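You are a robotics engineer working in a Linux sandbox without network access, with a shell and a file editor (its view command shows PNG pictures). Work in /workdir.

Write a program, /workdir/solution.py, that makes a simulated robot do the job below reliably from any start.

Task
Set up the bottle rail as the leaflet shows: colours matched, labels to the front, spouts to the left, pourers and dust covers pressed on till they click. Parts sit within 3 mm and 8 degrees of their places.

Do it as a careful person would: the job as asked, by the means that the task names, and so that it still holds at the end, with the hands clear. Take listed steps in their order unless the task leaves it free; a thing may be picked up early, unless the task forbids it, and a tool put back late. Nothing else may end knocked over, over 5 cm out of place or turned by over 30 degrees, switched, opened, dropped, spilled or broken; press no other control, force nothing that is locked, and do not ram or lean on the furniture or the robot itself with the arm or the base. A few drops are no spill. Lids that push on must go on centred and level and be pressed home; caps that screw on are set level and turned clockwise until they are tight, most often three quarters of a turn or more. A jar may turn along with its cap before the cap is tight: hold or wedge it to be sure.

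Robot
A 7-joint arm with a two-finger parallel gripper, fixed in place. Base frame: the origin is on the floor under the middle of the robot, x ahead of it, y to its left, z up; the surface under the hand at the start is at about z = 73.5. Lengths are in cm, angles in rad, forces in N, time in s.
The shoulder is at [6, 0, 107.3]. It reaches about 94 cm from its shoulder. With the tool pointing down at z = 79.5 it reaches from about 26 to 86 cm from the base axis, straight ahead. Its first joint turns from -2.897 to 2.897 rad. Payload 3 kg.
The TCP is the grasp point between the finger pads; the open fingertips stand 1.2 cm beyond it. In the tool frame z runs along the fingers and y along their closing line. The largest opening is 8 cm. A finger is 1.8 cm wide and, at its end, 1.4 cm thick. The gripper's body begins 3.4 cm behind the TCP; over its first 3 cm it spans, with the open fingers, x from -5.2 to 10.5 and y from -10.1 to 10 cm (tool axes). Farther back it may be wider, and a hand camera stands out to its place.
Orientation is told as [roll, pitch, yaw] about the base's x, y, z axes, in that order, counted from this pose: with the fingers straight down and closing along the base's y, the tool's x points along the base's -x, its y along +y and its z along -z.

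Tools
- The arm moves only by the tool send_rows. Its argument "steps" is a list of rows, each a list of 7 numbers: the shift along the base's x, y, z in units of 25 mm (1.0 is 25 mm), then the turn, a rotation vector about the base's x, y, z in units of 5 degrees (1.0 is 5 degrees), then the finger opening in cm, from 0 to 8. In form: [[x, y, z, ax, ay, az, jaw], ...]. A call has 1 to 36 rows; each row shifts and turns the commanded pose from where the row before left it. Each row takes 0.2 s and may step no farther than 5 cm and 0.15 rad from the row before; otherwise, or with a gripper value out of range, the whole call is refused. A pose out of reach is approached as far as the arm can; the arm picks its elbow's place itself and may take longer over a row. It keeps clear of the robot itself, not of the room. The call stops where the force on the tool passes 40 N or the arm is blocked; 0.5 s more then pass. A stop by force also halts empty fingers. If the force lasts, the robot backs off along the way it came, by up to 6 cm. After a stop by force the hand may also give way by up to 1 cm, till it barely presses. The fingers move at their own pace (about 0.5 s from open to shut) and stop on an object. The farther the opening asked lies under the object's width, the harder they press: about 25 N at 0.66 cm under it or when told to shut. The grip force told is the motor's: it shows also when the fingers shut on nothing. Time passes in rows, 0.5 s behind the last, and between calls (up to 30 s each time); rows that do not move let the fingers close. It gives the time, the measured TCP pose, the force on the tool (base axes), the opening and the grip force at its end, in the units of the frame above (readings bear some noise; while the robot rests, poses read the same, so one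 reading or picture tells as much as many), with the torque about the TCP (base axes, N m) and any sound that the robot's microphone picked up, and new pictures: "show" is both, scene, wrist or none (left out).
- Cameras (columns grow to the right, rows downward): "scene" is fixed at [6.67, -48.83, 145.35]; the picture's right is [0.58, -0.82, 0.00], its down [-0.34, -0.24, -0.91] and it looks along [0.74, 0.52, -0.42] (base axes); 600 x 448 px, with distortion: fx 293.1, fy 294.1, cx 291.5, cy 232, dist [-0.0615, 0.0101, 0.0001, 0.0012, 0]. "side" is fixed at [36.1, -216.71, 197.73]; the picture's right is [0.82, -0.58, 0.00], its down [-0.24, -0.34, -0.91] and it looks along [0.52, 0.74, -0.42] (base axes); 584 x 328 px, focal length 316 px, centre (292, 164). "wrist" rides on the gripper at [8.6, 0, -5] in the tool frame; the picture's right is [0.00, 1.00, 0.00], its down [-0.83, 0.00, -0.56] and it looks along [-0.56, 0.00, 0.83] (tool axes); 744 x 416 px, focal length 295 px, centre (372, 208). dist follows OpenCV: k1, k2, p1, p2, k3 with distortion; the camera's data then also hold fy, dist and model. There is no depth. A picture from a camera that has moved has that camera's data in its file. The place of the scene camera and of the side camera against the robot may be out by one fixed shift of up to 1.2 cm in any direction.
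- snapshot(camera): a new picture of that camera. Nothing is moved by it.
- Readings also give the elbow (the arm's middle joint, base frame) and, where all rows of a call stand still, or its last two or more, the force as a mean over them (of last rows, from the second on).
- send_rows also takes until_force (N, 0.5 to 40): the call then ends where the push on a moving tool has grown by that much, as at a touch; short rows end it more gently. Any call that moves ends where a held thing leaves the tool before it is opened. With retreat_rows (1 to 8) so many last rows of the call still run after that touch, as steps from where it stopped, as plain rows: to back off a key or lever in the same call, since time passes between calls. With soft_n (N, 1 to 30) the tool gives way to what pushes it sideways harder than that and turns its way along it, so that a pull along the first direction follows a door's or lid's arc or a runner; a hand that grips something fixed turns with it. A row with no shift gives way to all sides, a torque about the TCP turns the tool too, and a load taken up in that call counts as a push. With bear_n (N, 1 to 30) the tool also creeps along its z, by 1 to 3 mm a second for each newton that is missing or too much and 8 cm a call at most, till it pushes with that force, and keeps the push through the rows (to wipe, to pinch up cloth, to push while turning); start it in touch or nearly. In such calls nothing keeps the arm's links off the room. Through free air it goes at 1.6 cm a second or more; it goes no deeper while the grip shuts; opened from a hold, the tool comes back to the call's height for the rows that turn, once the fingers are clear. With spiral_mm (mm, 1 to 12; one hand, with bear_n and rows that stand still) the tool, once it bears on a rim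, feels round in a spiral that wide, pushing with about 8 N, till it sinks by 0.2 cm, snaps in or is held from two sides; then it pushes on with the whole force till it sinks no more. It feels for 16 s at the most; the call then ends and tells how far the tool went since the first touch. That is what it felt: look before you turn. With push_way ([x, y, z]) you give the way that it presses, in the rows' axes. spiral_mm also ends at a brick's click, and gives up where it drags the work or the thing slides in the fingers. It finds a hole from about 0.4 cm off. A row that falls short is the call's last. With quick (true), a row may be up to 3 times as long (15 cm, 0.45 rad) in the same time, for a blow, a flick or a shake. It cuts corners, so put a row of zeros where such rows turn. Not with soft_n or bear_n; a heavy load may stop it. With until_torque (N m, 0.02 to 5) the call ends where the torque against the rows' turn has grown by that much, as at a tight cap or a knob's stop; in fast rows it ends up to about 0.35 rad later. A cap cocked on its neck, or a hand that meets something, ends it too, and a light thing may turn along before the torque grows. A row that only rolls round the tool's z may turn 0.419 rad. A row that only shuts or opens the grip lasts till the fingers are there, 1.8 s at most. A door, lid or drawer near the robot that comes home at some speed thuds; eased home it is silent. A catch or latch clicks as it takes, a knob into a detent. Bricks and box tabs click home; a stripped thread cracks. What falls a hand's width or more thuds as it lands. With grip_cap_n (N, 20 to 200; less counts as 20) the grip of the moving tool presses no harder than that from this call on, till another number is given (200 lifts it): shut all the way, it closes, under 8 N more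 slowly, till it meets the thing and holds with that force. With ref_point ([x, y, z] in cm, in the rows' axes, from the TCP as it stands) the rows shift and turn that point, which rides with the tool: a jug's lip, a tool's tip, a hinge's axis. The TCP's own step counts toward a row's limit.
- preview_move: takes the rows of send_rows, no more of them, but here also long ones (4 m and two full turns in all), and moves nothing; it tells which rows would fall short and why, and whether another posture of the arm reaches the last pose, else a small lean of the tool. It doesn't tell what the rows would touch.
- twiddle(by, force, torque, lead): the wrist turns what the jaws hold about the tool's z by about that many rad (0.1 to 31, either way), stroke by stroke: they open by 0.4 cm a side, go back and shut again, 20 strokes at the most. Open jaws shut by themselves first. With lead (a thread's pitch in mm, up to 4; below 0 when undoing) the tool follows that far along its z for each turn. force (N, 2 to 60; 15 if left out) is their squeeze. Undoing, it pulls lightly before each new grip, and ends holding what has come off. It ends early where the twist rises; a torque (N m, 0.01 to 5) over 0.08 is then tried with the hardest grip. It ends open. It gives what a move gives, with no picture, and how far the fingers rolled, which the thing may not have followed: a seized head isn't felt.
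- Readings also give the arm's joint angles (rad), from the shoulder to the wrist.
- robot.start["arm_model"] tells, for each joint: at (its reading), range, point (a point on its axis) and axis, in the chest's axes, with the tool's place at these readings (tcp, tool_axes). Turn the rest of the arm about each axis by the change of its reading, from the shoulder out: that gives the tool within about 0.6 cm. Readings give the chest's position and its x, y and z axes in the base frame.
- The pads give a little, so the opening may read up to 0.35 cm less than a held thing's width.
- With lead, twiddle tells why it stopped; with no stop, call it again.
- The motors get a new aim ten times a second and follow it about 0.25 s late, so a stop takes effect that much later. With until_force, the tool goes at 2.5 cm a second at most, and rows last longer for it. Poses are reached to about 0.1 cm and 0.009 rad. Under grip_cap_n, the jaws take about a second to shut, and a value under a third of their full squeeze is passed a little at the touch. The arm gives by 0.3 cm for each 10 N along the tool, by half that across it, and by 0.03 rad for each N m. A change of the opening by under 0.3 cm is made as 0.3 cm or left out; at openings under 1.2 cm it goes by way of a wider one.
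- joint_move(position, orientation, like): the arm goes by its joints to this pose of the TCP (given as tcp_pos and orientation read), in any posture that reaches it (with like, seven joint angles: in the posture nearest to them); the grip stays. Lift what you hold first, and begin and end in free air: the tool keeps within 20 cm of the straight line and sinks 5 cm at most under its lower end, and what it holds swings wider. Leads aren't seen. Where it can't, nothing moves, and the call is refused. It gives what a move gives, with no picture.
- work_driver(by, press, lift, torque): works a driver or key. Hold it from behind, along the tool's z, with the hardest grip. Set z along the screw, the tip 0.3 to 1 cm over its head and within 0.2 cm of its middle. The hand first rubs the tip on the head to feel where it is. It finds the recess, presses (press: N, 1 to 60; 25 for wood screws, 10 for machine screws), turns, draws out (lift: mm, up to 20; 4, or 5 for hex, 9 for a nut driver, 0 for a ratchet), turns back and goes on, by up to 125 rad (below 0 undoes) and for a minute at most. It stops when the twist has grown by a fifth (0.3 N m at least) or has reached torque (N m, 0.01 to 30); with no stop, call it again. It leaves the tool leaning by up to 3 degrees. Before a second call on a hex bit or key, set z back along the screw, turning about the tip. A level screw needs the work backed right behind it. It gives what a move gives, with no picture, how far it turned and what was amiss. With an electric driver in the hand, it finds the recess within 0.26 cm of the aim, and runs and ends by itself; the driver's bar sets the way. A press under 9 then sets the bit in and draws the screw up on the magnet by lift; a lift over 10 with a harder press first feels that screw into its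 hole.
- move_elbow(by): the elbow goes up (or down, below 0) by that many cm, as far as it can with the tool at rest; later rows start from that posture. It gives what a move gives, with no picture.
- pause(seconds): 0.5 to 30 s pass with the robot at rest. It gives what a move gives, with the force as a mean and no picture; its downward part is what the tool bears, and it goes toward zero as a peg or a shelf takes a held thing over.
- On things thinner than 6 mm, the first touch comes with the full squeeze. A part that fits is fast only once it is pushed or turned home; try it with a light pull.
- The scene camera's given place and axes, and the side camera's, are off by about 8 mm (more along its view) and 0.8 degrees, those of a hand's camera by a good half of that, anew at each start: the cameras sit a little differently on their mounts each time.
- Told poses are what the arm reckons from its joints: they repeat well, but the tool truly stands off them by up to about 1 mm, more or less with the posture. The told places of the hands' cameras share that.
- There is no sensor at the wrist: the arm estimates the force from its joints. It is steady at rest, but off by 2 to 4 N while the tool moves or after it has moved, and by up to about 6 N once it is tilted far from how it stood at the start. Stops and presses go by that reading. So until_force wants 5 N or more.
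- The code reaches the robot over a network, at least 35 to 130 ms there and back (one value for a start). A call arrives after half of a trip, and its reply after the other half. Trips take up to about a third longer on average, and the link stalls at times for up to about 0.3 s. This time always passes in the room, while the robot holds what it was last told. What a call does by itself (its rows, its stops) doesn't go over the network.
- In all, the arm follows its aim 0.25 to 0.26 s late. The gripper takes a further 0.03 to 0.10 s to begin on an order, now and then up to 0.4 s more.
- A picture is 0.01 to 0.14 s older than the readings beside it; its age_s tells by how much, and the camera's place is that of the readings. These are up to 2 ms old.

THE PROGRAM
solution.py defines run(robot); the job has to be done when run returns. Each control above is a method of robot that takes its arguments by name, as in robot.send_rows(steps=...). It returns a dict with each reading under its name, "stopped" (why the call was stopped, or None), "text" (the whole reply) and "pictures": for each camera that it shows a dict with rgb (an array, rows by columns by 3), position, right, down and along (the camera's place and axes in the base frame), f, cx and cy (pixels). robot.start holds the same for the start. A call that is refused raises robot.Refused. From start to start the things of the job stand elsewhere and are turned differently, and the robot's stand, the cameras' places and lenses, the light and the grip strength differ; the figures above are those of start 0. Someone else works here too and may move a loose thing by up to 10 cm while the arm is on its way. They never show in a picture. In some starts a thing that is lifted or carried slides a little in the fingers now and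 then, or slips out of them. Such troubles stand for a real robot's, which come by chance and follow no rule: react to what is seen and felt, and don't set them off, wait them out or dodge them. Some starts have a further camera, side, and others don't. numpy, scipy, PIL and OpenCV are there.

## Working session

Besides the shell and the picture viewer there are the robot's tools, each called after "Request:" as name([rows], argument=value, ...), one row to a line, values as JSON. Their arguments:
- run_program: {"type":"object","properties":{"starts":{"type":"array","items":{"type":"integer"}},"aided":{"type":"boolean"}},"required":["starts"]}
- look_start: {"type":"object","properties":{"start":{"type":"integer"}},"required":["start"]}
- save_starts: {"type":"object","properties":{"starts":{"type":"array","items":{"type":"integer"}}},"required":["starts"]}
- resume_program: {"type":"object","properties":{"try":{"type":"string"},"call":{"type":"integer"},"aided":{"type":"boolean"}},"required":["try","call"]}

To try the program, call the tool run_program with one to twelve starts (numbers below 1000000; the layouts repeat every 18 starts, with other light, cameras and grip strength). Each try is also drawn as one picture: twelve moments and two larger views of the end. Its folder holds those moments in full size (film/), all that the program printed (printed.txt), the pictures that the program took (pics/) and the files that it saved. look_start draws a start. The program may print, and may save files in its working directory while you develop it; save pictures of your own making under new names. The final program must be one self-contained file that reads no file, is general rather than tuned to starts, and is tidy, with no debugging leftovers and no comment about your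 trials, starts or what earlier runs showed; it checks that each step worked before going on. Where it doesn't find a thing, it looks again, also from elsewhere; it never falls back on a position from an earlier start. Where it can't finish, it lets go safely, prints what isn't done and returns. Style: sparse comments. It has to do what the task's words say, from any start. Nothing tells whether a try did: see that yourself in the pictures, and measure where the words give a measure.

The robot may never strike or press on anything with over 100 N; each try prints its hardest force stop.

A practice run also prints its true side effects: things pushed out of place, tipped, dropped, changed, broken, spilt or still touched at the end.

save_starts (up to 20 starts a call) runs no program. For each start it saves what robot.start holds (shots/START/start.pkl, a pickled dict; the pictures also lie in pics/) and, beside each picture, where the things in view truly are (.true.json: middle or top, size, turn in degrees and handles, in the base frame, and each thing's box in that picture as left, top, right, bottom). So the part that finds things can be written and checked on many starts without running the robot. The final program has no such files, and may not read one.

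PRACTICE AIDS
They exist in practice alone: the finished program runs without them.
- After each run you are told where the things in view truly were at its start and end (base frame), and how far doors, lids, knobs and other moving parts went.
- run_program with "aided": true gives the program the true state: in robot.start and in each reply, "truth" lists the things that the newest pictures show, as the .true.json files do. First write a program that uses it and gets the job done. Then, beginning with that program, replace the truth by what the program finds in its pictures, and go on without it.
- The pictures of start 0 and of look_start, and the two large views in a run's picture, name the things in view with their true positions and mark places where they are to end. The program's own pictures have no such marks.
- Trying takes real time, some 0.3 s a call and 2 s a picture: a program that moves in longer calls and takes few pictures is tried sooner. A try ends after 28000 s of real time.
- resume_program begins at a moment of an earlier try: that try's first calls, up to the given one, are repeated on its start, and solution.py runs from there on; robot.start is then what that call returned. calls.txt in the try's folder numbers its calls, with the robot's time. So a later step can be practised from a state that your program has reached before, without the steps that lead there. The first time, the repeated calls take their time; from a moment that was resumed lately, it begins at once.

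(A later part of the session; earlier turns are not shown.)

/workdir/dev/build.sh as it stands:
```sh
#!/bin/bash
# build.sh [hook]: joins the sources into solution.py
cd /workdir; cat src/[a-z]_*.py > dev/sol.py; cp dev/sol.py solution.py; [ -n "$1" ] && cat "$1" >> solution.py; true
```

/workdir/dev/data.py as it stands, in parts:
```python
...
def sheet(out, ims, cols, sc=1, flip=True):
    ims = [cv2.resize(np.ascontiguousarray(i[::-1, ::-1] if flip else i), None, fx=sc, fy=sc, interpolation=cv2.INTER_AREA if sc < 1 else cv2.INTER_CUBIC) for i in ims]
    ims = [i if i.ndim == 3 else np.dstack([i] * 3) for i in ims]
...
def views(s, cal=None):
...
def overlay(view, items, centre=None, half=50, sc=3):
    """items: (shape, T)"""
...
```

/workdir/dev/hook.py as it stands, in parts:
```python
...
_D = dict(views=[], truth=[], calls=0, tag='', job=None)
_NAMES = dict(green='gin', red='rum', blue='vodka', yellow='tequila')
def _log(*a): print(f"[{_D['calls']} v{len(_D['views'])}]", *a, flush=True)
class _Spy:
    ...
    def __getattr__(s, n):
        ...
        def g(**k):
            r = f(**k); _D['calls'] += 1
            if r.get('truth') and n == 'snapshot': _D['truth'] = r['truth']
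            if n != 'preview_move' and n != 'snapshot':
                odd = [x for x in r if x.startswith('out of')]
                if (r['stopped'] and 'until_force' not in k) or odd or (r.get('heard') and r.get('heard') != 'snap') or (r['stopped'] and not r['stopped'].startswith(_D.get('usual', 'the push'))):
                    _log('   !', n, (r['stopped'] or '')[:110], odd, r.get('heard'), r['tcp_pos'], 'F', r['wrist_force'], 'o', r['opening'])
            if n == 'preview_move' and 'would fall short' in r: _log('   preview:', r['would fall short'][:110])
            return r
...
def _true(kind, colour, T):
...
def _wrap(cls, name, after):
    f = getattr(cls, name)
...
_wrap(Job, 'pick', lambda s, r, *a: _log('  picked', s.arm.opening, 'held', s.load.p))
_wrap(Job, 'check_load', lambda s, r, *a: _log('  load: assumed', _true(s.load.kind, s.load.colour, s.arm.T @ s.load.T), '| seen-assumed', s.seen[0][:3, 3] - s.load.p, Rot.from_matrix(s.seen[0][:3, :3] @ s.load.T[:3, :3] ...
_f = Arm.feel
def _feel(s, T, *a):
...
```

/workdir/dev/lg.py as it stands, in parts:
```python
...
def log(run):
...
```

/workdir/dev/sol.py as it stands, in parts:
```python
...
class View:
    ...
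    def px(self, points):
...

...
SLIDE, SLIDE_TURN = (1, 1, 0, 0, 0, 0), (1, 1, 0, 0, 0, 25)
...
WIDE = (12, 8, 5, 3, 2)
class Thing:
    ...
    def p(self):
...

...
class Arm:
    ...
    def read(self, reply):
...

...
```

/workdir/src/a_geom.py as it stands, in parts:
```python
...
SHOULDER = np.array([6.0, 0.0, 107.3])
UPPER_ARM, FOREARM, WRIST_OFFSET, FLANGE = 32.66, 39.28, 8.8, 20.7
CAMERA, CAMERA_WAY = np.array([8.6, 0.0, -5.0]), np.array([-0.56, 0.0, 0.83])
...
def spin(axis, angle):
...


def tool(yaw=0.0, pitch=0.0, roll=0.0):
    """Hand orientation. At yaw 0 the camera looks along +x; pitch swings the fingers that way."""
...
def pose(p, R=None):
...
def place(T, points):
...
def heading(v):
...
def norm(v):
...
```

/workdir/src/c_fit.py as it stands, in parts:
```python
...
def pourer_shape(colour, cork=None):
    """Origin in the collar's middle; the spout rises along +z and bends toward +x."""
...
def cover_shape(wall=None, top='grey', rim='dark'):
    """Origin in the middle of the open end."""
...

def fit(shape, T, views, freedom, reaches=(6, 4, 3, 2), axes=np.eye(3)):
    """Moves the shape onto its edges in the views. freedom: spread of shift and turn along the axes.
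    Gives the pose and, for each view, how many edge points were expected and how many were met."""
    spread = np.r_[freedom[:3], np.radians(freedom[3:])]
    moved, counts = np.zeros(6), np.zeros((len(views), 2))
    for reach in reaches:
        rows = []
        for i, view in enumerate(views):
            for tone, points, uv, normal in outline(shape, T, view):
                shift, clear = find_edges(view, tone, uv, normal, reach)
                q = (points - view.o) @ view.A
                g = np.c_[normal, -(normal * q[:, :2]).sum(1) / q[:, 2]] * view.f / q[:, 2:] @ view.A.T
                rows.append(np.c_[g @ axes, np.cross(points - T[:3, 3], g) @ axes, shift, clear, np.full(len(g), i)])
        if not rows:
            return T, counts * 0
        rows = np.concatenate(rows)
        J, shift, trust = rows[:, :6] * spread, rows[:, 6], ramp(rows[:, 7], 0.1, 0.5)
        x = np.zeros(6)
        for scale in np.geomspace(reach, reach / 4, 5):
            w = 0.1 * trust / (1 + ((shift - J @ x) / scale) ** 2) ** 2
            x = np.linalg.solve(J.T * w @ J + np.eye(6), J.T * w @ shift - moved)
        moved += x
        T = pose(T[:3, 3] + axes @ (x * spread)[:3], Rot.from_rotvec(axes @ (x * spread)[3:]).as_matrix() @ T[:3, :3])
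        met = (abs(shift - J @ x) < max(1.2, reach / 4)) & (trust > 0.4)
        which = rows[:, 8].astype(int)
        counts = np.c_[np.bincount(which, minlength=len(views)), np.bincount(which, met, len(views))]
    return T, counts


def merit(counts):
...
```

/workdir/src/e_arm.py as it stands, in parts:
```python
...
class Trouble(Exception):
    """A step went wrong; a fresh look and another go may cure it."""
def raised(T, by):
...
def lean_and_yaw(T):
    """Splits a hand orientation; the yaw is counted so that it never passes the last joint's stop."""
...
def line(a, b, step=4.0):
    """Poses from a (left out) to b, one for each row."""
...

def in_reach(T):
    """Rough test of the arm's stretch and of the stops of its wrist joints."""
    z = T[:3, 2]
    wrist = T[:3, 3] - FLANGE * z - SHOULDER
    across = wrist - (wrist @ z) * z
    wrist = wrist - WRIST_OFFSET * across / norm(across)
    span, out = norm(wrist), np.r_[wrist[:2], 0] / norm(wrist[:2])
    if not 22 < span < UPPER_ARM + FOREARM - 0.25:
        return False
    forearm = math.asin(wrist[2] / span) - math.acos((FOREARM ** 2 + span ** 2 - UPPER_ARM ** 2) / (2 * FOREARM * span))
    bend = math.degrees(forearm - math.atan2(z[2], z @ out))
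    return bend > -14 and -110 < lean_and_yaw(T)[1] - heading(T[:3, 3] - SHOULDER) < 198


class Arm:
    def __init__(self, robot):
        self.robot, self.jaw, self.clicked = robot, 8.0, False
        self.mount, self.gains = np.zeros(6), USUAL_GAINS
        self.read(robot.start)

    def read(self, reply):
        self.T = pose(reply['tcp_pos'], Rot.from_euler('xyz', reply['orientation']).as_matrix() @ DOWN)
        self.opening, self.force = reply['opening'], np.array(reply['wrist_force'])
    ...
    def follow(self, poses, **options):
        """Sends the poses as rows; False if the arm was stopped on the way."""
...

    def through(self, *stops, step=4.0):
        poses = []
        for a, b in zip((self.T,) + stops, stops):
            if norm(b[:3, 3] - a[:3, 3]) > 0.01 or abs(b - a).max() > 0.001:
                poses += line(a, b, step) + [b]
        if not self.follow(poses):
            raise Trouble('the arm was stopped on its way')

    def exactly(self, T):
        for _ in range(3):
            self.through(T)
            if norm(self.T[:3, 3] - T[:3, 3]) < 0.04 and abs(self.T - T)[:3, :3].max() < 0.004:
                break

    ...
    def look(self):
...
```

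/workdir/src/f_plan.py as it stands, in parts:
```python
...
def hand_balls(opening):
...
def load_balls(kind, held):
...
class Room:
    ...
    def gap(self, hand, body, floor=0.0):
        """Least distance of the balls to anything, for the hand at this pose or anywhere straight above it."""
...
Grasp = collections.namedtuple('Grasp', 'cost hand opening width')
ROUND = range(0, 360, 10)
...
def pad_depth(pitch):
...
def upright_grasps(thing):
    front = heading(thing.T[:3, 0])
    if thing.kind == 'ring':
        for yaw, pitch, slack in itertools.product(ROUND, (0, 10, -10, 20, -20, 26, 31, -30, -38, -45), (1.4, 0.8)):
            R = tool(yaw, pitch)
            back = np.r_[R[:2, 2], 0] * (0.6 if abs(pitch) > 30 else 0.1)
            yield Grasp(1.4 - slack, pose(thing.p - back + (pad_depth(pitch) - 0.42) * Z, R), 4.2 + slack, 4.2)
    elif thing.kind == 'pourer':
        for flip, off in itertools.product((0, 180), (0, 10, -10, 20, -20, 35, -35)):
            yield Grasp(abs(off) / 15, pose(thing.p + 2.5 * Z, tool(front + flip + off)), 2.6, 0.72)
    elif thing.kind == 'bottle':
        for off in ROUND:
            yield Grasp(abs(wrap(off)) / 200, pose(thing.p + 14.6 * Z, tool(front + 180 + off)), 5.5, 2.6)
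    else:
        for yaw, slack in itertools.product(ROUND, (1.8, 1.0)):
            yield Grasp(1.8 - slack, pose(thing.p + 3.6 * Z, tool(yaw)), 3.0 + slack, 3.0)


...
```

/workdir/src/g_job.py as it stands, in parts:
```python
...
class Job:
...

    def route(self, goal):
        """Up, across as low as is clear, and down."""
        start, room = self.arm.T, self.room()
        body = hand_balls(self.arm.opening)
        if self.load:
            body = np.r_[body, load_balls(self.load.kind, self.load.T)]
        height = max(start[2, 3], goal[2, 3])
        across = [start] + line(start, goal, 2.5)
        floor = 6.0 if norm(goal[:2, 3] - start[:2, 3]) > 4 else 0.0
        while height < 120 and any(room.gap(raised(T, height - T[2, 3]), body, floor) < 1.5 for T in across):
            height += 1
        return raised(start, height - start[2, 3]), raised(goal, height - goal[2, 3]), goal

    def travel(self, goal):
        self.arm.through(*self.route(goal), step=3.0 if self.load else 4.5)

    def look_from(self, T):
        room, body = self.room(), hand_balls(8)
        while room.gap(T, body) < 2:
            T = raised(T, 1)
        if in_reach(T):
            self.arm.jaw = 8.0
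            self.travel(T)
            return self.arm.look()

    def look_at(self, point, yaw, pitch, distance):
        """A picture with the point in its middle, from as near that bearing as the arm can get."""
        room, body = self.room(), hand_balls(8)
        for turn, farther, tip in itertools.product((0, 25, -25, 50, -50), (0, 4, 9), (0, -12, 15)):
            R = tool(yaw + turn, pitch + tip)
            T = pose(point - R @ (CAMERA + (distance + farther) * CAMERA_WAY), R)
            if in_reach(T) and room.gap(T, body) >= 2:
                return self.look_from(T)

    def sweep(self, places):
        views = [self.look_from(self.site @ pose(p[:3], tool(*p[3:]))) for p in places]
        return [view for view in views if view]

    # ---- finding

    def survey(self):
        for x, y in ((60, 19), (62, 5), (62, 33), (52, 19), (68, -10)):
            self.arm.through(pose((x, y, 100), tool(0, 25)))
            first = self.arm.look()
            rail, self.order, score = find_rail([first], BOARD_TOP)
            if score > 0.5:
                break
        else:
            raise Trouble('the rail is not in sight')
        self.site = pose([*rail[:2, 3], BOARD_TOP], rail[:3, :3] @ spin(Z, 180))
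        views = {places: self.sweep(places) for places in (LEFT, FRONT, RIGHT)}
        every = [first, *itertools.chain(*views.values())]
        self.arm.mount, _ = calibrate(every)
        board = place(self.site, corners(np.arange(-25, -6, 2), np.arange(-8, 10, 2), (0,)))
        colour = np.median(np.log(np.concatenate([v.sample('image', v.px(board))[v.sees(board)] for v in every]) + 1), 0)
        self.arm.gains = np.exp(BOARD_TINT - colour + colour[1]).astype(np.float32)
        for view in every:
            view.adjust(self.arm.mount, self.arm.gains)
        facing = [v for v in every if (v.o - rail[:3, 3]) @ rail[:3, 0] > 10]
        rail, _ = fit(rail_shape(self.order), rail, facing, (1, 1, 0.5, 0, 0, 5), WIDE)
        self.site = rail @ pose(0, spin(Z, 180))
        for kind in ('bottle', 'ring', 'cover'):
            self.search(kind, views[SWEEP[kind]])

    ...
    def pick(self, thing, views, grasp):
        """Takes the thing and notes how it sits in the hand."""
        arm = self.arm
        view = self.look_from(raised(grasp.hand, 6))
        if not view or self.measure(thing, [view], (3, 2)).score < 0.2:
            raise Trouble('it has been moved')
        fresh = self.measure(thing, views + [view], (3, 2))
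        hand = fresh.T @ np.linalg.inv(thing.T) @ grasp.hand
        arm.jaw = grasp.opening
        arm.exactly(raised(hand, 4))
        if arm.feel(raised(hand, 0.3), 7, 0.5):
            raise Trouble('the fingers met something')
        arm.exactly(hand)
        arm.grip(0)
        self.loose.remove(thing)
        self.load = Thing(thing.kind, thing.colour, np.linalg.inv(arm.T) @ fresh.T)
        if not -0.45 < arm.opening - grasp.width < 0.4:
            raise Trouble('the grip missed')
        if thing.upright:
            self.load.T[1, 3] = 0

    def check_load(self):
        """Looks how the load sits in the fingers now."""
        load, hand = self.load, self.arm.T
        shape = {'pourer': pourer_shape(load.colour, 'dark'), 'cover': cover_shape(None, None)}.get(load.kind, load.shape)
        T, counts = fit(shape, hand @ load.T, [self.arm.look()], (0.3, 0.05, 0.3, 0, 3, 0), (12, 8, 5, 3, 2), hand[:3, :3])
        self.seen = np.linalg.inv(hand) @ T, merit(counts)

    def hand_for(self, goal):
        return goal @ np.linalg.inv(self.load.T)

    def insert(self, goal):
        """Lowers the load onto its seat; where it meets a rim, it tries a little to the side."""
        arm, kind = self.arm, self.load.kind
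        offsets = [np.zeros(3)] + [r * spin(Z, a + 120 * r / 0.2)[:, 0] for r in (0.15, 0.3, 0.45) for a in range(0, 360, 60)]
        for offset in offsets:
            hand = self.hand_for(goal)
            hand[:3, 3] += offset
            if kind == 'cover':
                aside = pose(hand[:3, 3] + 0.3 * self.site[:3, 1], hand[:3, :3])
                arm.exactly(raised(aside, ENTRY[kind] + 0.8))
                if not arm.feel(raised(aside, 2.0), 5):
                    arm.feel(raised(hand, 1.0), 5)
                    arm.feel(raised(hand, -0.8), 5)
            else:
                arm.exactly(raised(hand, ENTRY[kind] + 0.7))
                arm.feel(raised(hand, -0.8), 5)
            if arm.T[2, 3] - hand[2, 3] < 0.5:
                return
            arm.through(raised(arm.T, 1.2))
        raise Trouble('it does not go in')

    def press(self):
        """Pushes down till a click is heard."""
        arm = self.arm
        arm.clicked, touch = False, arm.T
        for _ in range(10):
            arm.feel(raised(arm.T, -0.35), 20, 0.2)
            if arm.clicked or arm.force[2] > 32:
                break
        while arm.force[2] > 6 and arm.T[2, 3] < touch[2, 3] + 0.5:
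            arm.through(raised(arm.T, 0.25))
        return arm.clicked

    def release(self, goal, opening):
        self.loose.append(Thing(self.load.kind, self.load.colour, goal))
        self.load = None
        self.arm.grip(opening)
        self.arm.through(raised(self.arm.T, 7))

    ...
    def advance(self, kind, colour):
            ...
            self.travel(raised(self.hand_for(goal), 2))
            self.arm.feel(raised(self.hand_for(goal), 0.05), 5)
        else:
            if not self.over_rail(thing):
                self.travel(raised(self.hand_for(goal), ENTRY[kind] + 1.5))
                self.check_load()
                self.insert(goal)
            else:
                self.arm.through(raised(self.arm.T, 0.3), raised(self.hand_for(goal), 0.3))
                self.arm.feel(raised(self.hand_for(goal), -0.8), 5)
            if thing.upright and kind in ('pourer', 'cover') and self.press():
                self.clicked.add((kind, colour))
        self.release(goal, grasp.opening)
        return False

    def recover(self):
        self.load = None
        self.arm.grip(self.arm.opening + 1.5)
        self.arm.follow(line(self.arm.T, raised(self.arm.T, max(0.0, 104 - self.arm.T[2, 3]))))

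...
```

View /workdir/v/a.png

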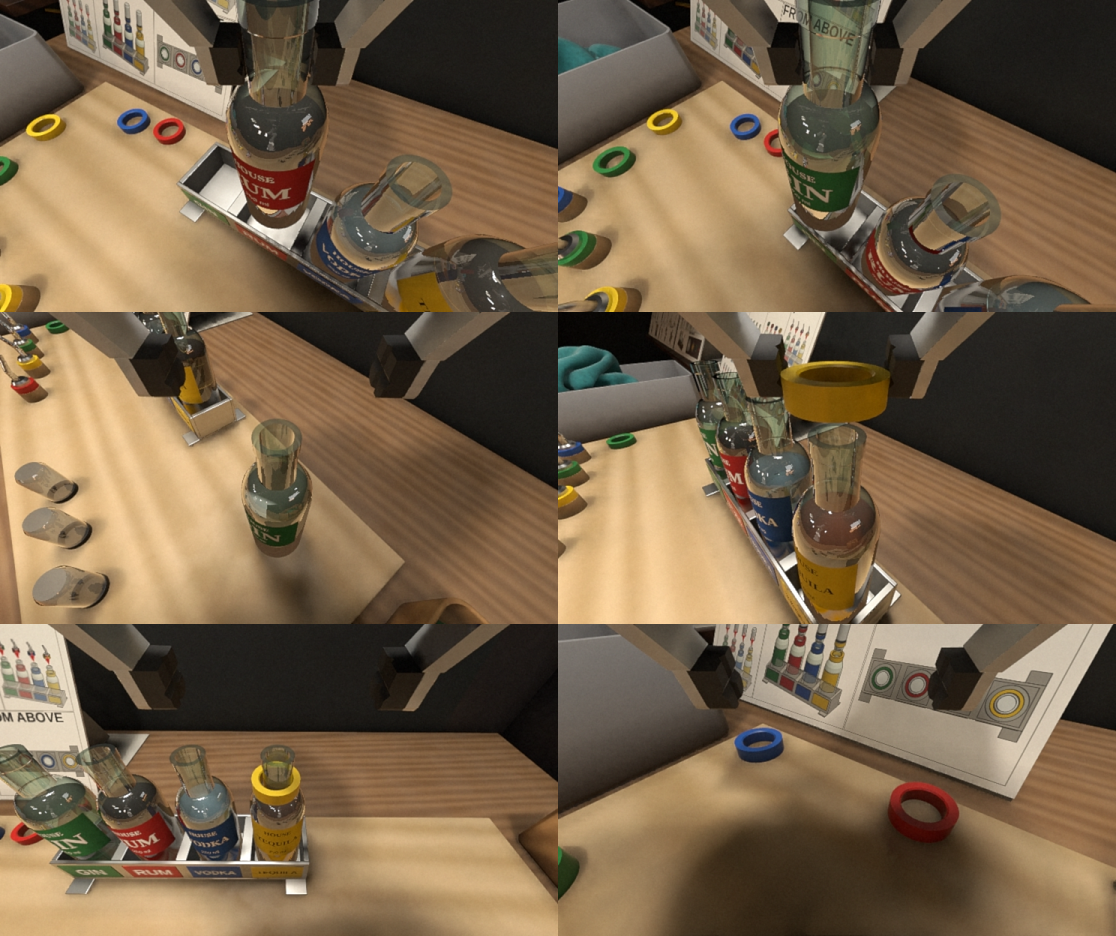

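```bash
cd /workdir; python3 - <<'E'
s=open('/workdir/src/c_fit.py').read()
s=s.replace('''def fit(shape, T, views, freedom, reaches=(6, 4, 3, 2), axes=np.eye(3)):
    """Moves the shape onto its edges in the views. freedom: spread of shift and turn along the axes.
    Gives the pose and, for each view, how many edge points were expected and how many were met."""
''','''def fit(shape, T, views, freedom, reaches=(6, 4, 3, 2), frame=None):
    """Moves the shape onto its edges in the views. freedom: spread of shift and turn, in the frame if given.
    Gives the pose and, for each view, how many edge points were expected and how many were met."""
''')
s=s.replace('''    for reach in reaches:
        rows = []
''','''    for reach in reaches:
        axes, pivot = (np.eye(3), T[:3, 3]) if frame is None else (frame[:3, :3], frame[:3, 3])
        rows = []
''')
s=s.replace("np.cross(points - T[:3, 3], g)","np.cross(points - pivot, g)")
s=s.replace('''        T = pose(T[:3, 3] + axes @ (x * spread)[:3], Rot.from_rotvec(axes @ (x * spread)[3:]).as_matrix() @ T[:3, :3])
''','''        turn = Rot.from_rotvec(axes @ (x * spread)[3:]).as_matrix()
        T = pose(pivot + axes @ (x * spread)[:3] - turn @ pivot, turn) @ T
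''')
open('/workdir/src/c_fit.py','w').write(s)
E
dev/build.sh; cat > dev/t4.py <<'E'
from lg import *
N=dict(green='gin',red='rum',blue='vodka',yellow='tequila')
ims=[]
for run in sys.argv[1:]:
  L,V=log(run)
  for i,v in enumerate(V):
    if not v.load: continue
    k,c,H=v.load; sh={'pourer':pourer_shape(c,'dark'),'cover':cover_shape(None,None)}.get(k) or Thing(k,c,H).shape
    T0=v.hand@H
    T,cn=fit(sh,T0,[v],(0.3,0.08,0.3,3,3,3 if k=='bottle' else 0),(24,16,12,8,5,3,2,2),v.hand)
    name={'bottle':N.get(c),'ring':f'{c} neck','pourer':f'{c} pourer','cover':'cover'}[k]; zc=dict(bottle=8.25,ring=0,pourer=1.5,cover=2.55)[k]
    t=min([t for t in v.truth if name in t['name']],key=lambda t:norm(place(T,(0,0,zc))-t['centre']))
    d=np.linalg.inv(v.hand)@T@np.linalg.inv(T0)@v.hand
    print(run,i+1,k,c,'before',place(T0,(0,0,zc))-t['centre'],'after',place(T,(0,0,zc))-t['centre'],'tilt',t['tilt'],'fit shift',d[:3,3],'turn',Rot.from_matrix(d[:3,:3]).as_rotvec(degrees=True),f'm{merit(cn):.2f}')
    ims.append(overlay(v,[(sh,T)],place(T,(0,0,zc*0.8)),100,2))
sheet('/workdir/v/a.png',ims,5,0.75)
E
cd dev; python3 t4.py 012_start7
```

```text
012_start7 22 bottle yellow before [-0.03  0.03 -0.05] after [-0.03 -0.01  0.03] tilt 0 fit shift [-0.01 -0.01 -0.08] turn [ 0.29  0.09 -0.61] m0.79
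012_start7 28 bottle blue before [ 0.06 -0.1   0.02] after [ 0.02 -0.08  0.04] tilt 0 fit shift [ 0.03  0.02 -0.02] turn [-0.21 -0.1  -0.4 ] m0.70
012_start7 34 bottle red before [-0.02 -0.06  0.03] after [-0.01 -0.    0.06] tilt 0 fit shift [-0.03  0.03 -0.04] turn [-0.14 -0.08 -0.15] m0.76
012_start7 40 bottle green before [ 0.37 -0.33 -0.16] after [ 0.06 -0.02 -0.1 ] tilt 4 fit shift [-0.02  0.03 -0.04] turn [-3.68  0.44 -0.04] m0.71
012_start7 46 ring yellow before [-0.06 -0.06  0.06] after [-0.09 -0.05  0.04] tilt 0 fit shift [0.02 0.04 0.02] turn [0.2  0.06 0.  ] m0.81
```

```bash
cd /workdir; python3 - <<'E'
def sub(f,*pairs):
    s=open(f).read()
    for a,b in zip(pairs[::2],pairs[1::2]):
        assert s.count(a)==1,(f,a,s.count(a)); s=s.replace(a,b)
    open(f,'w').write(s)
import inspect; open('/workdir/dev/ed.py','w').write('''def sub(f,*pairs):
    f='/workdir/'+f; s=open(f).read()
    for a,b in zip(pairs[::2],pairs[1::2]):
        assert s.count(a)==1,(f,a,s.count(a)); s=s.replace(a,b)
    open(f,'w').write(s)
def between(f,a,b,new):
    f='/workdir/'+f; s=open(f).read(); assert s.count(a)==1,(a,s.count(a)); i=s.index(a); j=s.index(b,i+len(a)) if b else len(s)
    open(f,'w').write(s[:i]+new+s[j:])
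''')
E
cd dev; python3 - <<'E'
from ed import *
between('src/e_arm.py','def in_reach(T):','class Arm:','''def wrist_of(T):
    """Where the wrist joint is for this hand pose, seen from the shoulder."""
    flange = T[:3, 3] - FLANGE * T[:3, 2] - SHOULDER
    across = flange - (flange @ T[:3, 2]) * T[:3, 2]
    return flange - WRIST_OFFSET * across / norm(across)


def in_reach(T, spare=0.1):
    """Rough test of the arm's stretch and of the stops of its wrist joints."""
    wrist = wrist_of(T)
    span, out = norm(wrist), np.r_[wrist[:2], 0] / norm(wrist[:2])
    if not 22 < span < UPPER_ARM + FOREARM - spare:
        return False
    forearm = math.asin(wrist[2] / span) - math.acos((FOREARM ** 2 + span ** 2 - UPPER_ARM ** 2) / (2 * FOREARM * span))
    bend = math.degrees(forearm - math.atan2(T[2, 2], T[:3, 2] @ out))
    return bend > -14 and -110 < lean_and_yaw(T)[1] - heading(T[:3, 3] - SHOULDER) < 198


def drawn_in(T):
    """The pose, brought nearer to the robot if it would stretch the arm."""
    out = (T[:3, 3] - SHOULDER) * [1, 1, 0]
    excess = norm(wrist_of(T)) - (UPPER_ARM + FOREARM - 1.5)
    return pose(T[:3, 3] - 1.15 * max(excess, 0) * out / norm(out), T[:3, :3])


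''')
between('src/e_arm.py','    def through(self','    def exactly','''    def go(self, poses):
        if not self.follow(poses):
            raise Trouble('the arm was stopped on its way')

    def move(self, T):
        self.go(line(self.T, T) + [T])

''')
sub('src/e_arm.py','self.through(T)','self.move(T)')
between('src/g_job.py','    def route(self','    def sweep','''    def travel(self, goal):
        """Up, across as low as is clear, and down."""
        start, room = self.arm.T, self.room()
        body, step = hand_balls(self.arm.opening), 4.0
        if self.load:
            body, step = np.r_[body, load_balls(self.load.kind, self.load.T)], 3.0
        floor = 6.0 if norm(goal[:2, 3] - start[:2, 3]) > 4 else 0.0
        for height in np.arange(max(start[2, 3], goal[2, 3]), 125):
            across = [drawn_in(raised(T, height - T[2, 3])) for T in [start] + line(start, goal, step)]
            if all(room.gap(T, body, floor) > 1.5 for T in across):
                break
        self.arm.go(line(start, across[0], step) + across + across[-1:] + line(across[-1], goal, step) + [goal])

    def look_from(self, T):
        room, body = self.room(), hand_balls(8)
        while room.gap(T, body) < 2:
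            T = raised(T, 1)
        self.arm.jaw = 8.0
        self.travel(drawn_in(T))
        return self.arm.look()

    def look_at(self, point, yaw, pitch, distance):
        """A picture with the point in its middle, from as near that bearing as the arm can get."""
        room, body = self.room(), hand_balls(8)
        for turn, farther, tip in itertools.product((0, 25, -25, 50, -50), (0, 4, 9), (0, -12, 15, -25, -40)):
            R = tool(yaw + turn, pitch + tip)
            T = pose(point - R @ (CAMERA + (distance + farther) * CAMERA_WAY), R)
            if in_reach(T, 1.5) and room.gap(T, body) >= 2:
                return self.look_from(T)

''')
between('src/g_job.py','    def check_load','    def hand_for','''    def check_load(self):
        """Looks how the load sits in the fingers now."""
        load, hand = self.load, self.arm.T
        shape = {'pourer': pourer_shape(load.colour, 'dark'), 'cover': cover_shape(None, None)}.get(load.kind, load.shape)
        T, counts = fit(shape, hand @ load.T, [self.arm.look()], (0.3, 0.08, 0.3, 3, 3, 0), (24, 16) + WIDE, hand)
        if merit(counts) > 0.3:
            load.T = np.linalg.inv(hand) @ T
        return merit(counts)

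''')
sub('src/g_job.py','''        views = [self.look_from(self.site @ pose(p[:3], tool(*p[3:]))) for p in places]
        return [view for view in views if view]
''','''        return [self.look_from(self.site @ pose(p[:3], tool(*p[3:]))) for p in places]
''','self.arm.through(pose((x, y, 100)','self.arm.move(pose((x, y, 100)',
'if not view or self.measure','if self.measure','arm.through(raised(arm.T, 1.2))','arm.move(raised(arm.T, 1.2))',
'arm.through(raised(arm.T, 0.25))','arm.move(raised(arm.T, 0.25))','self.arm.through(raised(self.arm.T, 7))','self.arm.move(raised(self.arm.T, 7))',
'self.arm.through(raised(self.arm.T, 0.3), raised(self.hand_for(goal), 0.3))','self.arm.move(raised(self.arm.T, 0.3))\n                self.arm.exactly(raised(self.hand_for(goal), 0.3))',
'self.arm.follow(line(self.arm.T, raised(self.arm.T, max(0.0, 104 - self.arm.T[2, 3]))))','self.arm.follow([drawn_in(T) for T in line(self.arm.T, raised(self.arm.T, max(0.0, 104 - self.arm.T[2, 3])), 3)])',
'arm.exactly(raised(hand, 4))','arm.move(raised(hand, 5))\n        arm.exactly(raised(hand, 4))')
between('src/f_plan.py',"        for yaw, pitch, slack in itertools.product(ROUND, (0, 10","    elif thing.kind == 'pourer'",'''        for yaw, pitch, slack in itertools.product(range(0, 360, 6), (0, 10, -10, 20, -20, 26, 31, -30, -38, -45), (1.4, 0.8)):
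            R = tool(yaw, pitch)
            for back in (0.1,) if abs(pitch) < 30 else (0.6, 1.2):
                middle = thing.p - back * np.r_[R[:2, 2], 0] + (pad_depth(pitch) - 0.42) * Z
                yield Grasp(1.4 - slack + back, pose(middle, R), 4.2 + slack, 4.2)
''')
sub('dev/hook.py','''def _log(*a): print(f"[{_D['calls']} v{len(_D['views'])}]", *a, flush=True)''','''_F = open('log.txt', 'w')
def _log(*a): print(f"[{_D['calls']} v{len(_D['views'])}]", *a, file=_F, flush=True)
_print = print
def print(*a, **k):
    if k: _print(*a, **k)
    else: _log('>>', *a)''',
"not r['stopped'].startswith(_D.get('usual', 'the push'))","'changed by as much' not in r['stopped']",
"(r['stopped'] or '')[:110]","(r['stopped'] or '')[:160]")
between('dev/hook.py',"_wrap(Job, 'check_load'","_f = Arm.feel",'''_cl = Job.check_load
def _check(s):
    T0 = s.load.T.copy(); r = _cl(s); d = s.load.T @ np.linalg.inv(T0)
    _log('  load', _true(s.load.kind, s.load.colour, s.arm.T @ s.load.T), '| moved', d[:3, 3], Rot.from_matrix(d[:3, :3]).as_rotvec(degrees=True).round(1), f'm{r:.2f}'); return r
Job.check_load = _check
''')
E
./build.sh dev/hook.py; cd ..; python3 -c "import sys; sys.path.insert(0,'.'); import solution"; rm -f log.txt
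```

```text
(no output)
```

Request:
run_program(starts=[7,13], aided=true)

```text
start 7: the program ran to its end; ended at 806 s after 506 calls; force stops 0; side effects: none; picture: runs/013_start7/film.png
truly, at the start (base frame, cm): house gin bottle middle [69.0, -13.0, 82.6], turned -78.0 degrees; green neck ring middle [58.7, 57.0, 75.0], turned 8.0 degrees; house rum bottle middle [60.5, -8.0, 82.6], turned -110.0 degrees; red neck ring middle [75.1, 42.8, 75.0], turned -109.0 degrees; house vodka bottle middle [69.0, -3.0, 82.6], turned -65.0 degrees; blue neck ring middle [73.8, 48.9, 75.0], turned -88.0 degrees; house tequila bottle middle [60.5, -18.0, 82.6], turned -98.0 degrees; yellow neck ring middle [66.4, 58.9, 75.0], turned 81.0 degrees; green pourer middle [52.5, 47.0, 78.2], turned -50.0 degrees; dust cover middle [51.0, 8.0, 76.9], turned -90.0 degrees; red pourer middle [51.0, 32.0, 78.2], turned -150.0 degrees; dust cover middle [51.0, 1.0, 76.9], turned -90.0 degrees; blue pourer middle [52.5, 54.5, 78.2], turned -70.0 degrees; dust cover middle [51.0, -6.0, 76.9], turned -90.0 degrees; yellow pourer middle [52.5, 39.5, 78.2], turned -15.0 degrees; dust cover middle [51.0, -13.0, 76.9], turned -90.0 degrees
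truly, at the end (base frame, cm): house gin bottle middle [71.8, 29.4, 83.2], turned -90.0 degrees; green neck ring middle [71.8, 29.5, 88.3], turned -22.0 degrees; house rum bottle middle [71.8, 22.5, 83.2], turned -90.0 degrees; red neck ring middle [71.8, 22.4, 88.3], turned -89.0 degrees; house vodka bottle middle [71.8, 15.5, 83.2], turned -90.0 degrees; blue neck ring middle [71.9, 15.5, 88.3], turned -88.0 degrees; house tequila bottle middle [71.8, 8.5, 83.2], turned -46.0 degrees; yellow neck ring middle [71.7, 8.5, 88.3], turned 134.0 degrees; green pourer middle [52.5, 47.0, 78.2], turned -50.0 degrees; dust cover middle [51.0, 8.0, 76.9], turned -90.0 degrees; red pourer middle [51.0, 32.0, 78.2], turned -150.0 degrees; dust cover middle [51.0, 1.0, 76.9], turned -90.0 degrees; blue pourer middle [52.5, 54.5, 78.2], turned -70.0 degrees; dust cover middle [51.0, -6.0, 76.9], turned -90.0 degrees; yellow pourer middle [71.8, 8.5, 93.5], turned -40.0 degrees; dust cover middle [51.0, -13.0, 76.9], turned -90.0 degrees

start 13: the program ran to its end; ended at 804 s after 523 calls; force stops 0; side effects: none; picture: runs/013_start13/film.png
truly, at the start (base frame, cm): house gin bottle middle [69.0, -13.0, 82.6], turned -78.0 degrees; green neck ring middle [63.3, 59.4, 75.0], turned 9.0 degrees; house rum bottle middle [60.5, -8.0, 82.6], turned -110.0 degrees; red neck ring middle [62.3, 19.1, 75.0], turned -28.0 degrees; house vodka bottle middle [69.0, -3.0, 82.6], turned -65.0 degrees; blue neck ring middle [74.2, 55.6, 75.0], turned -49.0 degrees; house tequila bottle middle [60.5, -18.0, 82.6], turned -98.0 degrees; yellow neck ring middle [59.2, 44.0, 75.0], turned 132.0 degrees; green pourer middle [52.5, 47.0, 78.2], turned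 -50.0 degrees; dust cover middle [51.0, 8.0, 76.9], turned -90.0 degrees; red pourer middle [51.0, 32.0, 78.2], turned -150.0 degrees; dust cover middle [51.0, 1.0, 76.9], turned -90.0 degrees; blue pourer middle [52.5, 54.5, 78.2], turned -70.0 degrees; dust cover middle [51.0, -6.0, 76.9], turned -90.0 degrees; yellow pourer middle [52.5, 39.5, 78.2], turned -15.0 degrees; dust cover middle [51.0, -13.0, 76.9], turned -90.0 degrees
truly, at the end (base frame, cm): house gin bottle middle [71.8, 29.5, 83.2], turned -91.0 degrees; green neck ring middle [71.8, 29.6, 88.3], turned 9.0 degrees; house rum bottle middle [71.8, 22.6, 83.2], turned -90.0 degrees; red neck ring middle [71.8, 22.6, 88.3], turned 62.0 degrees; house vodka bottle middle [72.0, 15.5, 83.2], turned -91.0 degrees; blue neck ring middle [71.9, 15.6, 88.3], turned -26.0 degrees; house tequila bottle middle [71.8, 8.5, 83.2], turned 72.0 degrees; yellow neck ring middle [71.9, 8.5, 88.3], turned 142.0 degrees; green pourer middle [52.5, 47.0, 78.2], turned -50.0 degrees; dust cover middle [51.1, 8.0, 76.9], turned -90.0 degrees; red pourer middle [51.0, 32.0, 78.2], turned -150.0 degrees; dust cover middle [51.1, 1.0, 76.9], turned -90.0 degrees; blue pourer middle [52.5, 54.5, 78.2], turned -70.0 degrees; dust cover middle [51.1, -6.0, 76.9], turned -90.0 degrees; yellow pourer middle [71.8, 8.5, 93.5], turned 78.0 degrees; dust cover middle [51.1, -13.0, 76.9], turned -90.0 degrees
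```

```bash
cd /workdir; sed -n '/ring yellow True/,$p' runs/013_start7/log.txt | grep -v "^.*picked\|== " | cut -c1-190 | head -60; echo; sed -n '/ring green True/,$p' runs/013_start13/log.txt | cut -c1-190 | head -24
```

```text
[200 v56] inspect blue ring [73.76 48.87 75.02] 0 m0.92 err [-0.04 -0.03  0.02] tilt 0
[201 v56]   plan [73.74 48.84 76.04] yaw 60 pitch 20 open 5.6 -> [71.79 15.42 89.34] yaw 60 pitch 20
[214 v58]   load err [-0.05 -0.1  -0.01] tilt 0 | moved [0.02 0.   0.02] [0.2 0.3 0. ] m0.78
[218 v58]   insert  89.39*(-0,-0,2)
[222 v59] inspect blue ring [71.78 15.44 88.41] -0 m0.59 err [-0.02 -0.06  0.11] tilt 0
[226 v61] inspect red ring [75.08 42.76 75.02] 0 m0.95 err [-0.02 -0.04  0.02] tilt 0
[227 v61]   plan [75.07 42.75 75.94] yaw 36 pitch 10 open 5.6 -> [71.68 22.4  89.24] yaw 56 pitch 10
[240 v63]   load err [-0.    0.01 -0.07] tilt 0 | moved [-0.03  0.01  0.08] [ 0.2 -0.2 -0. ] m0.77
[242 v63]   insert  89.34*(-0,0,2)
[246 v64] inspect red ring [71.62 22.38 88.44] 20 m0.60 err [-0.08 -0.02  0.14] tilt 0
[250 v66] inspect green ring [58.7  56.96 75.02] 0 m0.87 err [-0.   -0.04  0.02] tilt 0
[251 v66]   plan [58.7  56.96 75.8 ] yaw 78 pitch -0 open 5.6 -> [71.77 29.39 89.1 ] yaw 48 pitch -0
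[264 v68]   load err [ 0.03  0.02 -0.08] tilt 0 | moved [-0.01  0.02  0.05] [-0.  -0.4 -0. ] m0.63
[268 v68]   insert  89.10*(-0,0,1)
[272 v69] inspect green ring [71.74 29.42 88.34] -30 m0.47 err [-0.06 -0.08  0.04] tilt 0
[276 v71] inspect yellow pourer [52.49 39.45 76.72] 157 m0.68 err [-0.01 -0.05  0.02] tilt 0 dyaw -8
[277 v71]   plan [52.49 39.45 79.22] yaw 157 pitch -0 open 2.6 -> [71.7   8.41 94.44] yaw 90 pitch -0
[288 v73]   load err [-0.02 -0.06 -0.01] tilt 0 dyaw -7 | moved [0.05 0.02 0.06] [-1.1  0.   0. ] m0.50
[292 v73]   insert  94.65*(-1,1,2)
[299 v73]   press True 94.63(-1,0,8) 94.62(-3,-1,14) 94.50(-2,-1,19)
[305 v75] inspect yellow pourer [71.72  8.47 91.97] 156 m0.54 err [ 0.02 -0.03 -0.03] tilt 0 dyaw 59
[306 v75]   plan [71.72  8.47 94.47] yaw 156 pitch -0 open 2.6 -> [71.7   8.41 94.44] yaw 90 pitch -0
[333 v76]   press False 94.43*(-1,-0,0) 94.43(-2,-1,6) 94.44(-3,-1,14) 94.43(-3,-2,20) 94.40(-4,-1,27) 94.42(-6,-2,33)
[339 v78] inspect yellow pourer [71.72  8.47 92.01] 159 m0.55 err [ 0.02 -0.03  0.01] tilt 0 dyaw 83
[340 v78]   plan [71.72  8.47 94.51] yaw 159 pitch -0 open 2.6 -> [71.7   8.41 94.44] yaw 90 pitch -0
[367 v79]   press False 94.53*(0,0,-1) 94.52(-0,0,5) 94.52(-0,-1,12) 94.52(-1,-1,18) 94.40(-3,-0,23) 94.40(-4,-0,30) 94.41(-6,-1,36)
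[373 v81] inspect yellow pourer [71.68  8.44 91.98] 155 m0.57 err [-0.02 -0.06 -0.02] tilt 0 dyaw 74
[374 v81]   plan [71.68  8.44 94.48] yaw 155 pitch -0 open 2.6 -> [71.7   8.41 94.44] yaw 90 pitch -0
[401 v82]   press False 94.44*(-0,0,0) 94.44(-1,-0,6) 94.44(-2,-1,14) 94.44(-2,-2,20) 94.40(-3,-2,25) 94.40(-5,-2,33)
[407 v84] inspect yellow pourer [71.84  8.39 92.02] 166 m0.54 err [-0.06 -0.01  0.02] tilt 0 dyaw 87
[408 v84]   plan [71.84  8.39 94.52] yaw -14 pitch -0 open 2.6 -> [71.7   8.41 94.44] yaw -90 pitch -0
[437 v85]   press False 94.45*(0,1,0) 94.45(0,1,5) 94.44(1,2,12) 94.43(0,2,17) 94.40(0,2,22) 94.40(-1,1,28) 94.38(-4,1,35)
[443 v87] inspect yellow pourer [71.98  8.47 91.99] -170 m0.57 err [-0.02 -0.03 -0.01] tilt 0 dyaw -170
[444 v87]   plan [71.98  8.47 94.49] yaw 10 pitch -0 open 2.6 -> [71.7   8.41 94.44] yaw -90 pitch -0
[471 v88]   press False 94.57*(-1,-0,1) 94.57(-2,-1,6) 94.57(-3,-1,13) 94.57(-3,-1,18) 94.59(-4,-1,24) 94.42(-6,-2,28) 94.41(-6,-2,33)
[477 v90] inspect yellow pourer [71.63  8.31 92.01] 135 m0.55 err [ 0.03 -0.09  0.01] tilt 0 dyaw -121
[478 v90]   plan [71.63  8.31 94.51] yaw 135 pitch -0 open 2.6 -> [71.7   8.41 94.44] yaw 90 pitch -0
[504 v91]   press False 94.45*(3,-1,-1) 94.44(5,-0,5) 94.44(3,-2,11) 94.44(1,-2,18) 94.41(0,-1,24) 94.42(-2,-1,30) 94.41(-3,-2,37)
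[506 v91] >> Not done: yellow pourer
[506 v91] cpu 33

[281 v74] == ring green True
[285 v76] inspect yellow pourer [52.6  39.43 76.67] 155 m0.62 err [ 0.1  -0.07 -0.03] tilt 0 dyaw -10
[286 v76]   plan [52.6  39.43 79.17] yaw 145 pitch -0 open 2.6 -> [71.87  8.35 94.39] yaw 80 pitch -0
[296 v77]   picked 0.68 held [0.01 0.   2.45]
[298 v78]   load err [ 0.01 -0.22  0.03] tilt 0 dyaw -8 | moved [-0.03 -0.02 -0.  ] [ 1.  -0.2 -0. ] m0.47
[302 v78]   insert  94.55*(-1,-0,1)
[308 v78]   press True 94.53(-2,-0,7) 94.51(-1,-0,13) 94.39(-4,-0,17)
[314 v80] inspect yellow pourer [71.91  8.38 91.92] 159 m0.56 err [ 0.11 -0.12 -0.08] tilt 0 dyaw 61
[315 v80]   plan [71.91  8.38 94.42] yaw 159 pitch -0 open 2.6 -> [71.87  8.35 94.39] yaw 90 pitch -0
[324 v81]   picked 0.68 held [-0.03  0.    2.5 ]
[342 v81]   press False 94.42*(-0,1,-0) 94.42(-1,0,5) 94.42(-2,-1,12) 94.42(-3,-0,18) 94.42(-3,-0,26) 94.37(-4,-1,29) 94.37(-5,-2,36)
[348 v83] inspect yellow pourer [71.97  8.39 91.91] 165 m0.57 err [ 0.07 -0.11 -0.09] tilt 0 dyaw 87
[349 v83]   plan [71.97  8.39 94.41] yaw -15 pitch -0 open 2.6 -> [71.87  8.35 94.39] yaw -90 pitch -0
[360 v84]   picked 0.8 held [0.03 0.   2.53]
[378 v84]   press False 94.39*(-1,-1,-1) 94.39(-2,-0,5) 94.38(-4,0,11) 94.37(-5,0,16) 94.37(-6,1,21) 94.36(-9,0,28) 94.35(-10,1,34)
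[384 v86] inspect yellow pourer [72.09  8.58 91.88] 19 m0.57 err [ 0.09 -0.12 -0.12] tilt 0 dyaw 8
[385 v86]   plan [72.09  8.58 94.38] yaw 19 pitch -0 open 2.6 -> [71.87  8.35 94.39] yaw 90 pitch -0
[396 v87]   picked 0.68 held [-0.    0.    2.56]
[414 v87]   press False 94.45*(-0,-1,-0) 94.45(-0,-1,6) 94.45(-2,-2,14) 94.47(-2,-2,19) 94.46(-3,-2,24) 94.37(-4,-3,30) 94.38(-5,-3,37)
[420 v89] inspect yellow pourer [72.05  8.23 91.89] 160 m0.54 err [ 0.05 -0.07 -0.11] tilt 0 dyaw 73
[421 v89]   plan [72.05  8.23 94.39] yaw 160 pitch -0 open 2.6 -> [71.87  8.35 94.39] yaw 90 pitch -0
[432 v90]   picked 0.68 held [0.04 0.   2.54]
[450 v90]   press False 94.44*(-1,-1,0) 94.43(-1,-1,6) 94.43(-1,-2,13) 94.39(-3,-2,19) 94.39(-4,-2,24) 94.34(-3,-4,32) 94.34(-5,-5,37)
[456 v92] inspect yellow pourer [72.04  8.37 91.88] 170 m0.53 err [ 0.14 -0.13 -0.12] tilt 0 dyaw 95
```

```bash
cd /workdir; python3 - <<'E'
import sys; sys.path.insert(0,'dev')
from lg import *
ims=[]
for run,idx in (('013_start7',(70,71,72,73,74,75)),('013_start13',(75,76,77,78,79,80))):
    L,V=log(run)
    for i in idx:
        v=V[i-1]; t=[t for t in v.truth if 'yellow pourer' in t['name']][0]
        ims.append(overlay(v,[],np.array(t['centre']),85 if not v.load else 85,3)[::1,::1])
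sheet('v/a.png',ims,6,0.55)
E
```

```text
(no output)
```

View /workdir/v/a.png

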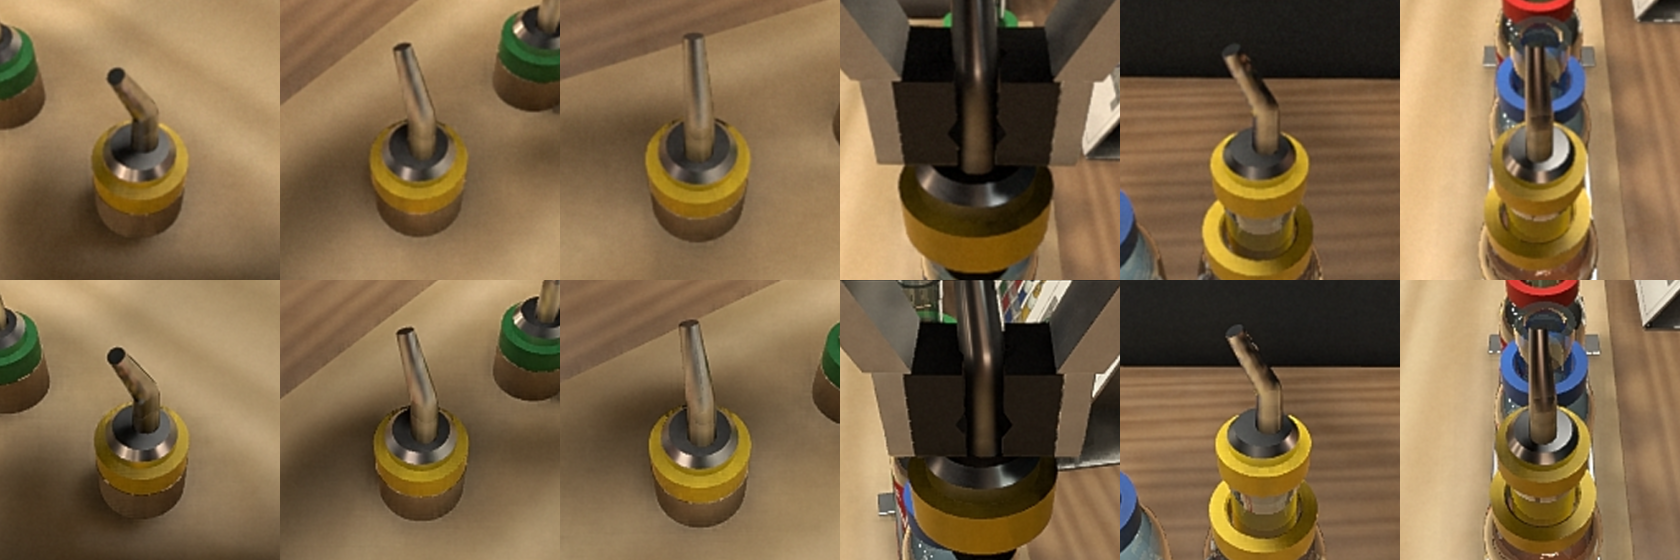

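```bash
cd /workdir; cat > dev/sp.py <<'E'
from lg import *
def tube(view,T,prof):
    """prof rows: x,z,r"""
    P=place(T,np.c_[prof[:,0],0*prof[:,0],prof[:,1]]); uv=view.px(P); al=np.gradient(uv,axis=0); ac=al[:,::-1]*[1,-1]/norm(al)[:,None]
    r=(prof[:,2]*view.f/((P-view.o)@view.A[:,2]))[:,None]; return uv,uv+ac*r,uv-ac*r
E
python3 - <<'E'
import sys; sys.path.insert(0,'dev')
from sp import *
ims=[]
for run,idx in (('013_start7',(70,71,74,75)),('013_start13',(75,76,79,83))):
    L,V=log(run)
    for i in idx:
        v=V[i-1]; t=[t for t in v.truth if 'yellow pourer' in t['name']][0]
        T=pose(np.array(t['centre'])-1.5*Z,spin(Z,t['yaw']+180)); T,_=fit(pourer_shape('yellow'),T,[v],SLIDE)
        u=np.linspace(0,1,7); prof=np.r_[[(0,z,0.36) for z in (1.3,1.7,2.1)],np.c_[1.05*u,2.6+2.4*u,0.36-0.16*u]]
        c=v.px(place(T,(0.3,0,2.6))); x0,y0=int(c[0]-50),int(c[1]-50); sc=7
        M=np.array([[sc,0,-(x0-.5)*sc-.5],[0,sc,-(y0-.5)*sc-.5]],float); im=cv2.warpAffine(v.rgb,M,(100*sc,100*sc),flags=cv2.INTER_CUBIC)
        for E in tube(v,T,prof):
            for q in E: q=M@[*q,1]; cv2.circle(im,(int(q[0]),int(q[1])),3,(0,255,255),-1)
        ims.append(im)
sheet('v/a.png',ims,4,0.55)
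E
```

```text
(no output)
```

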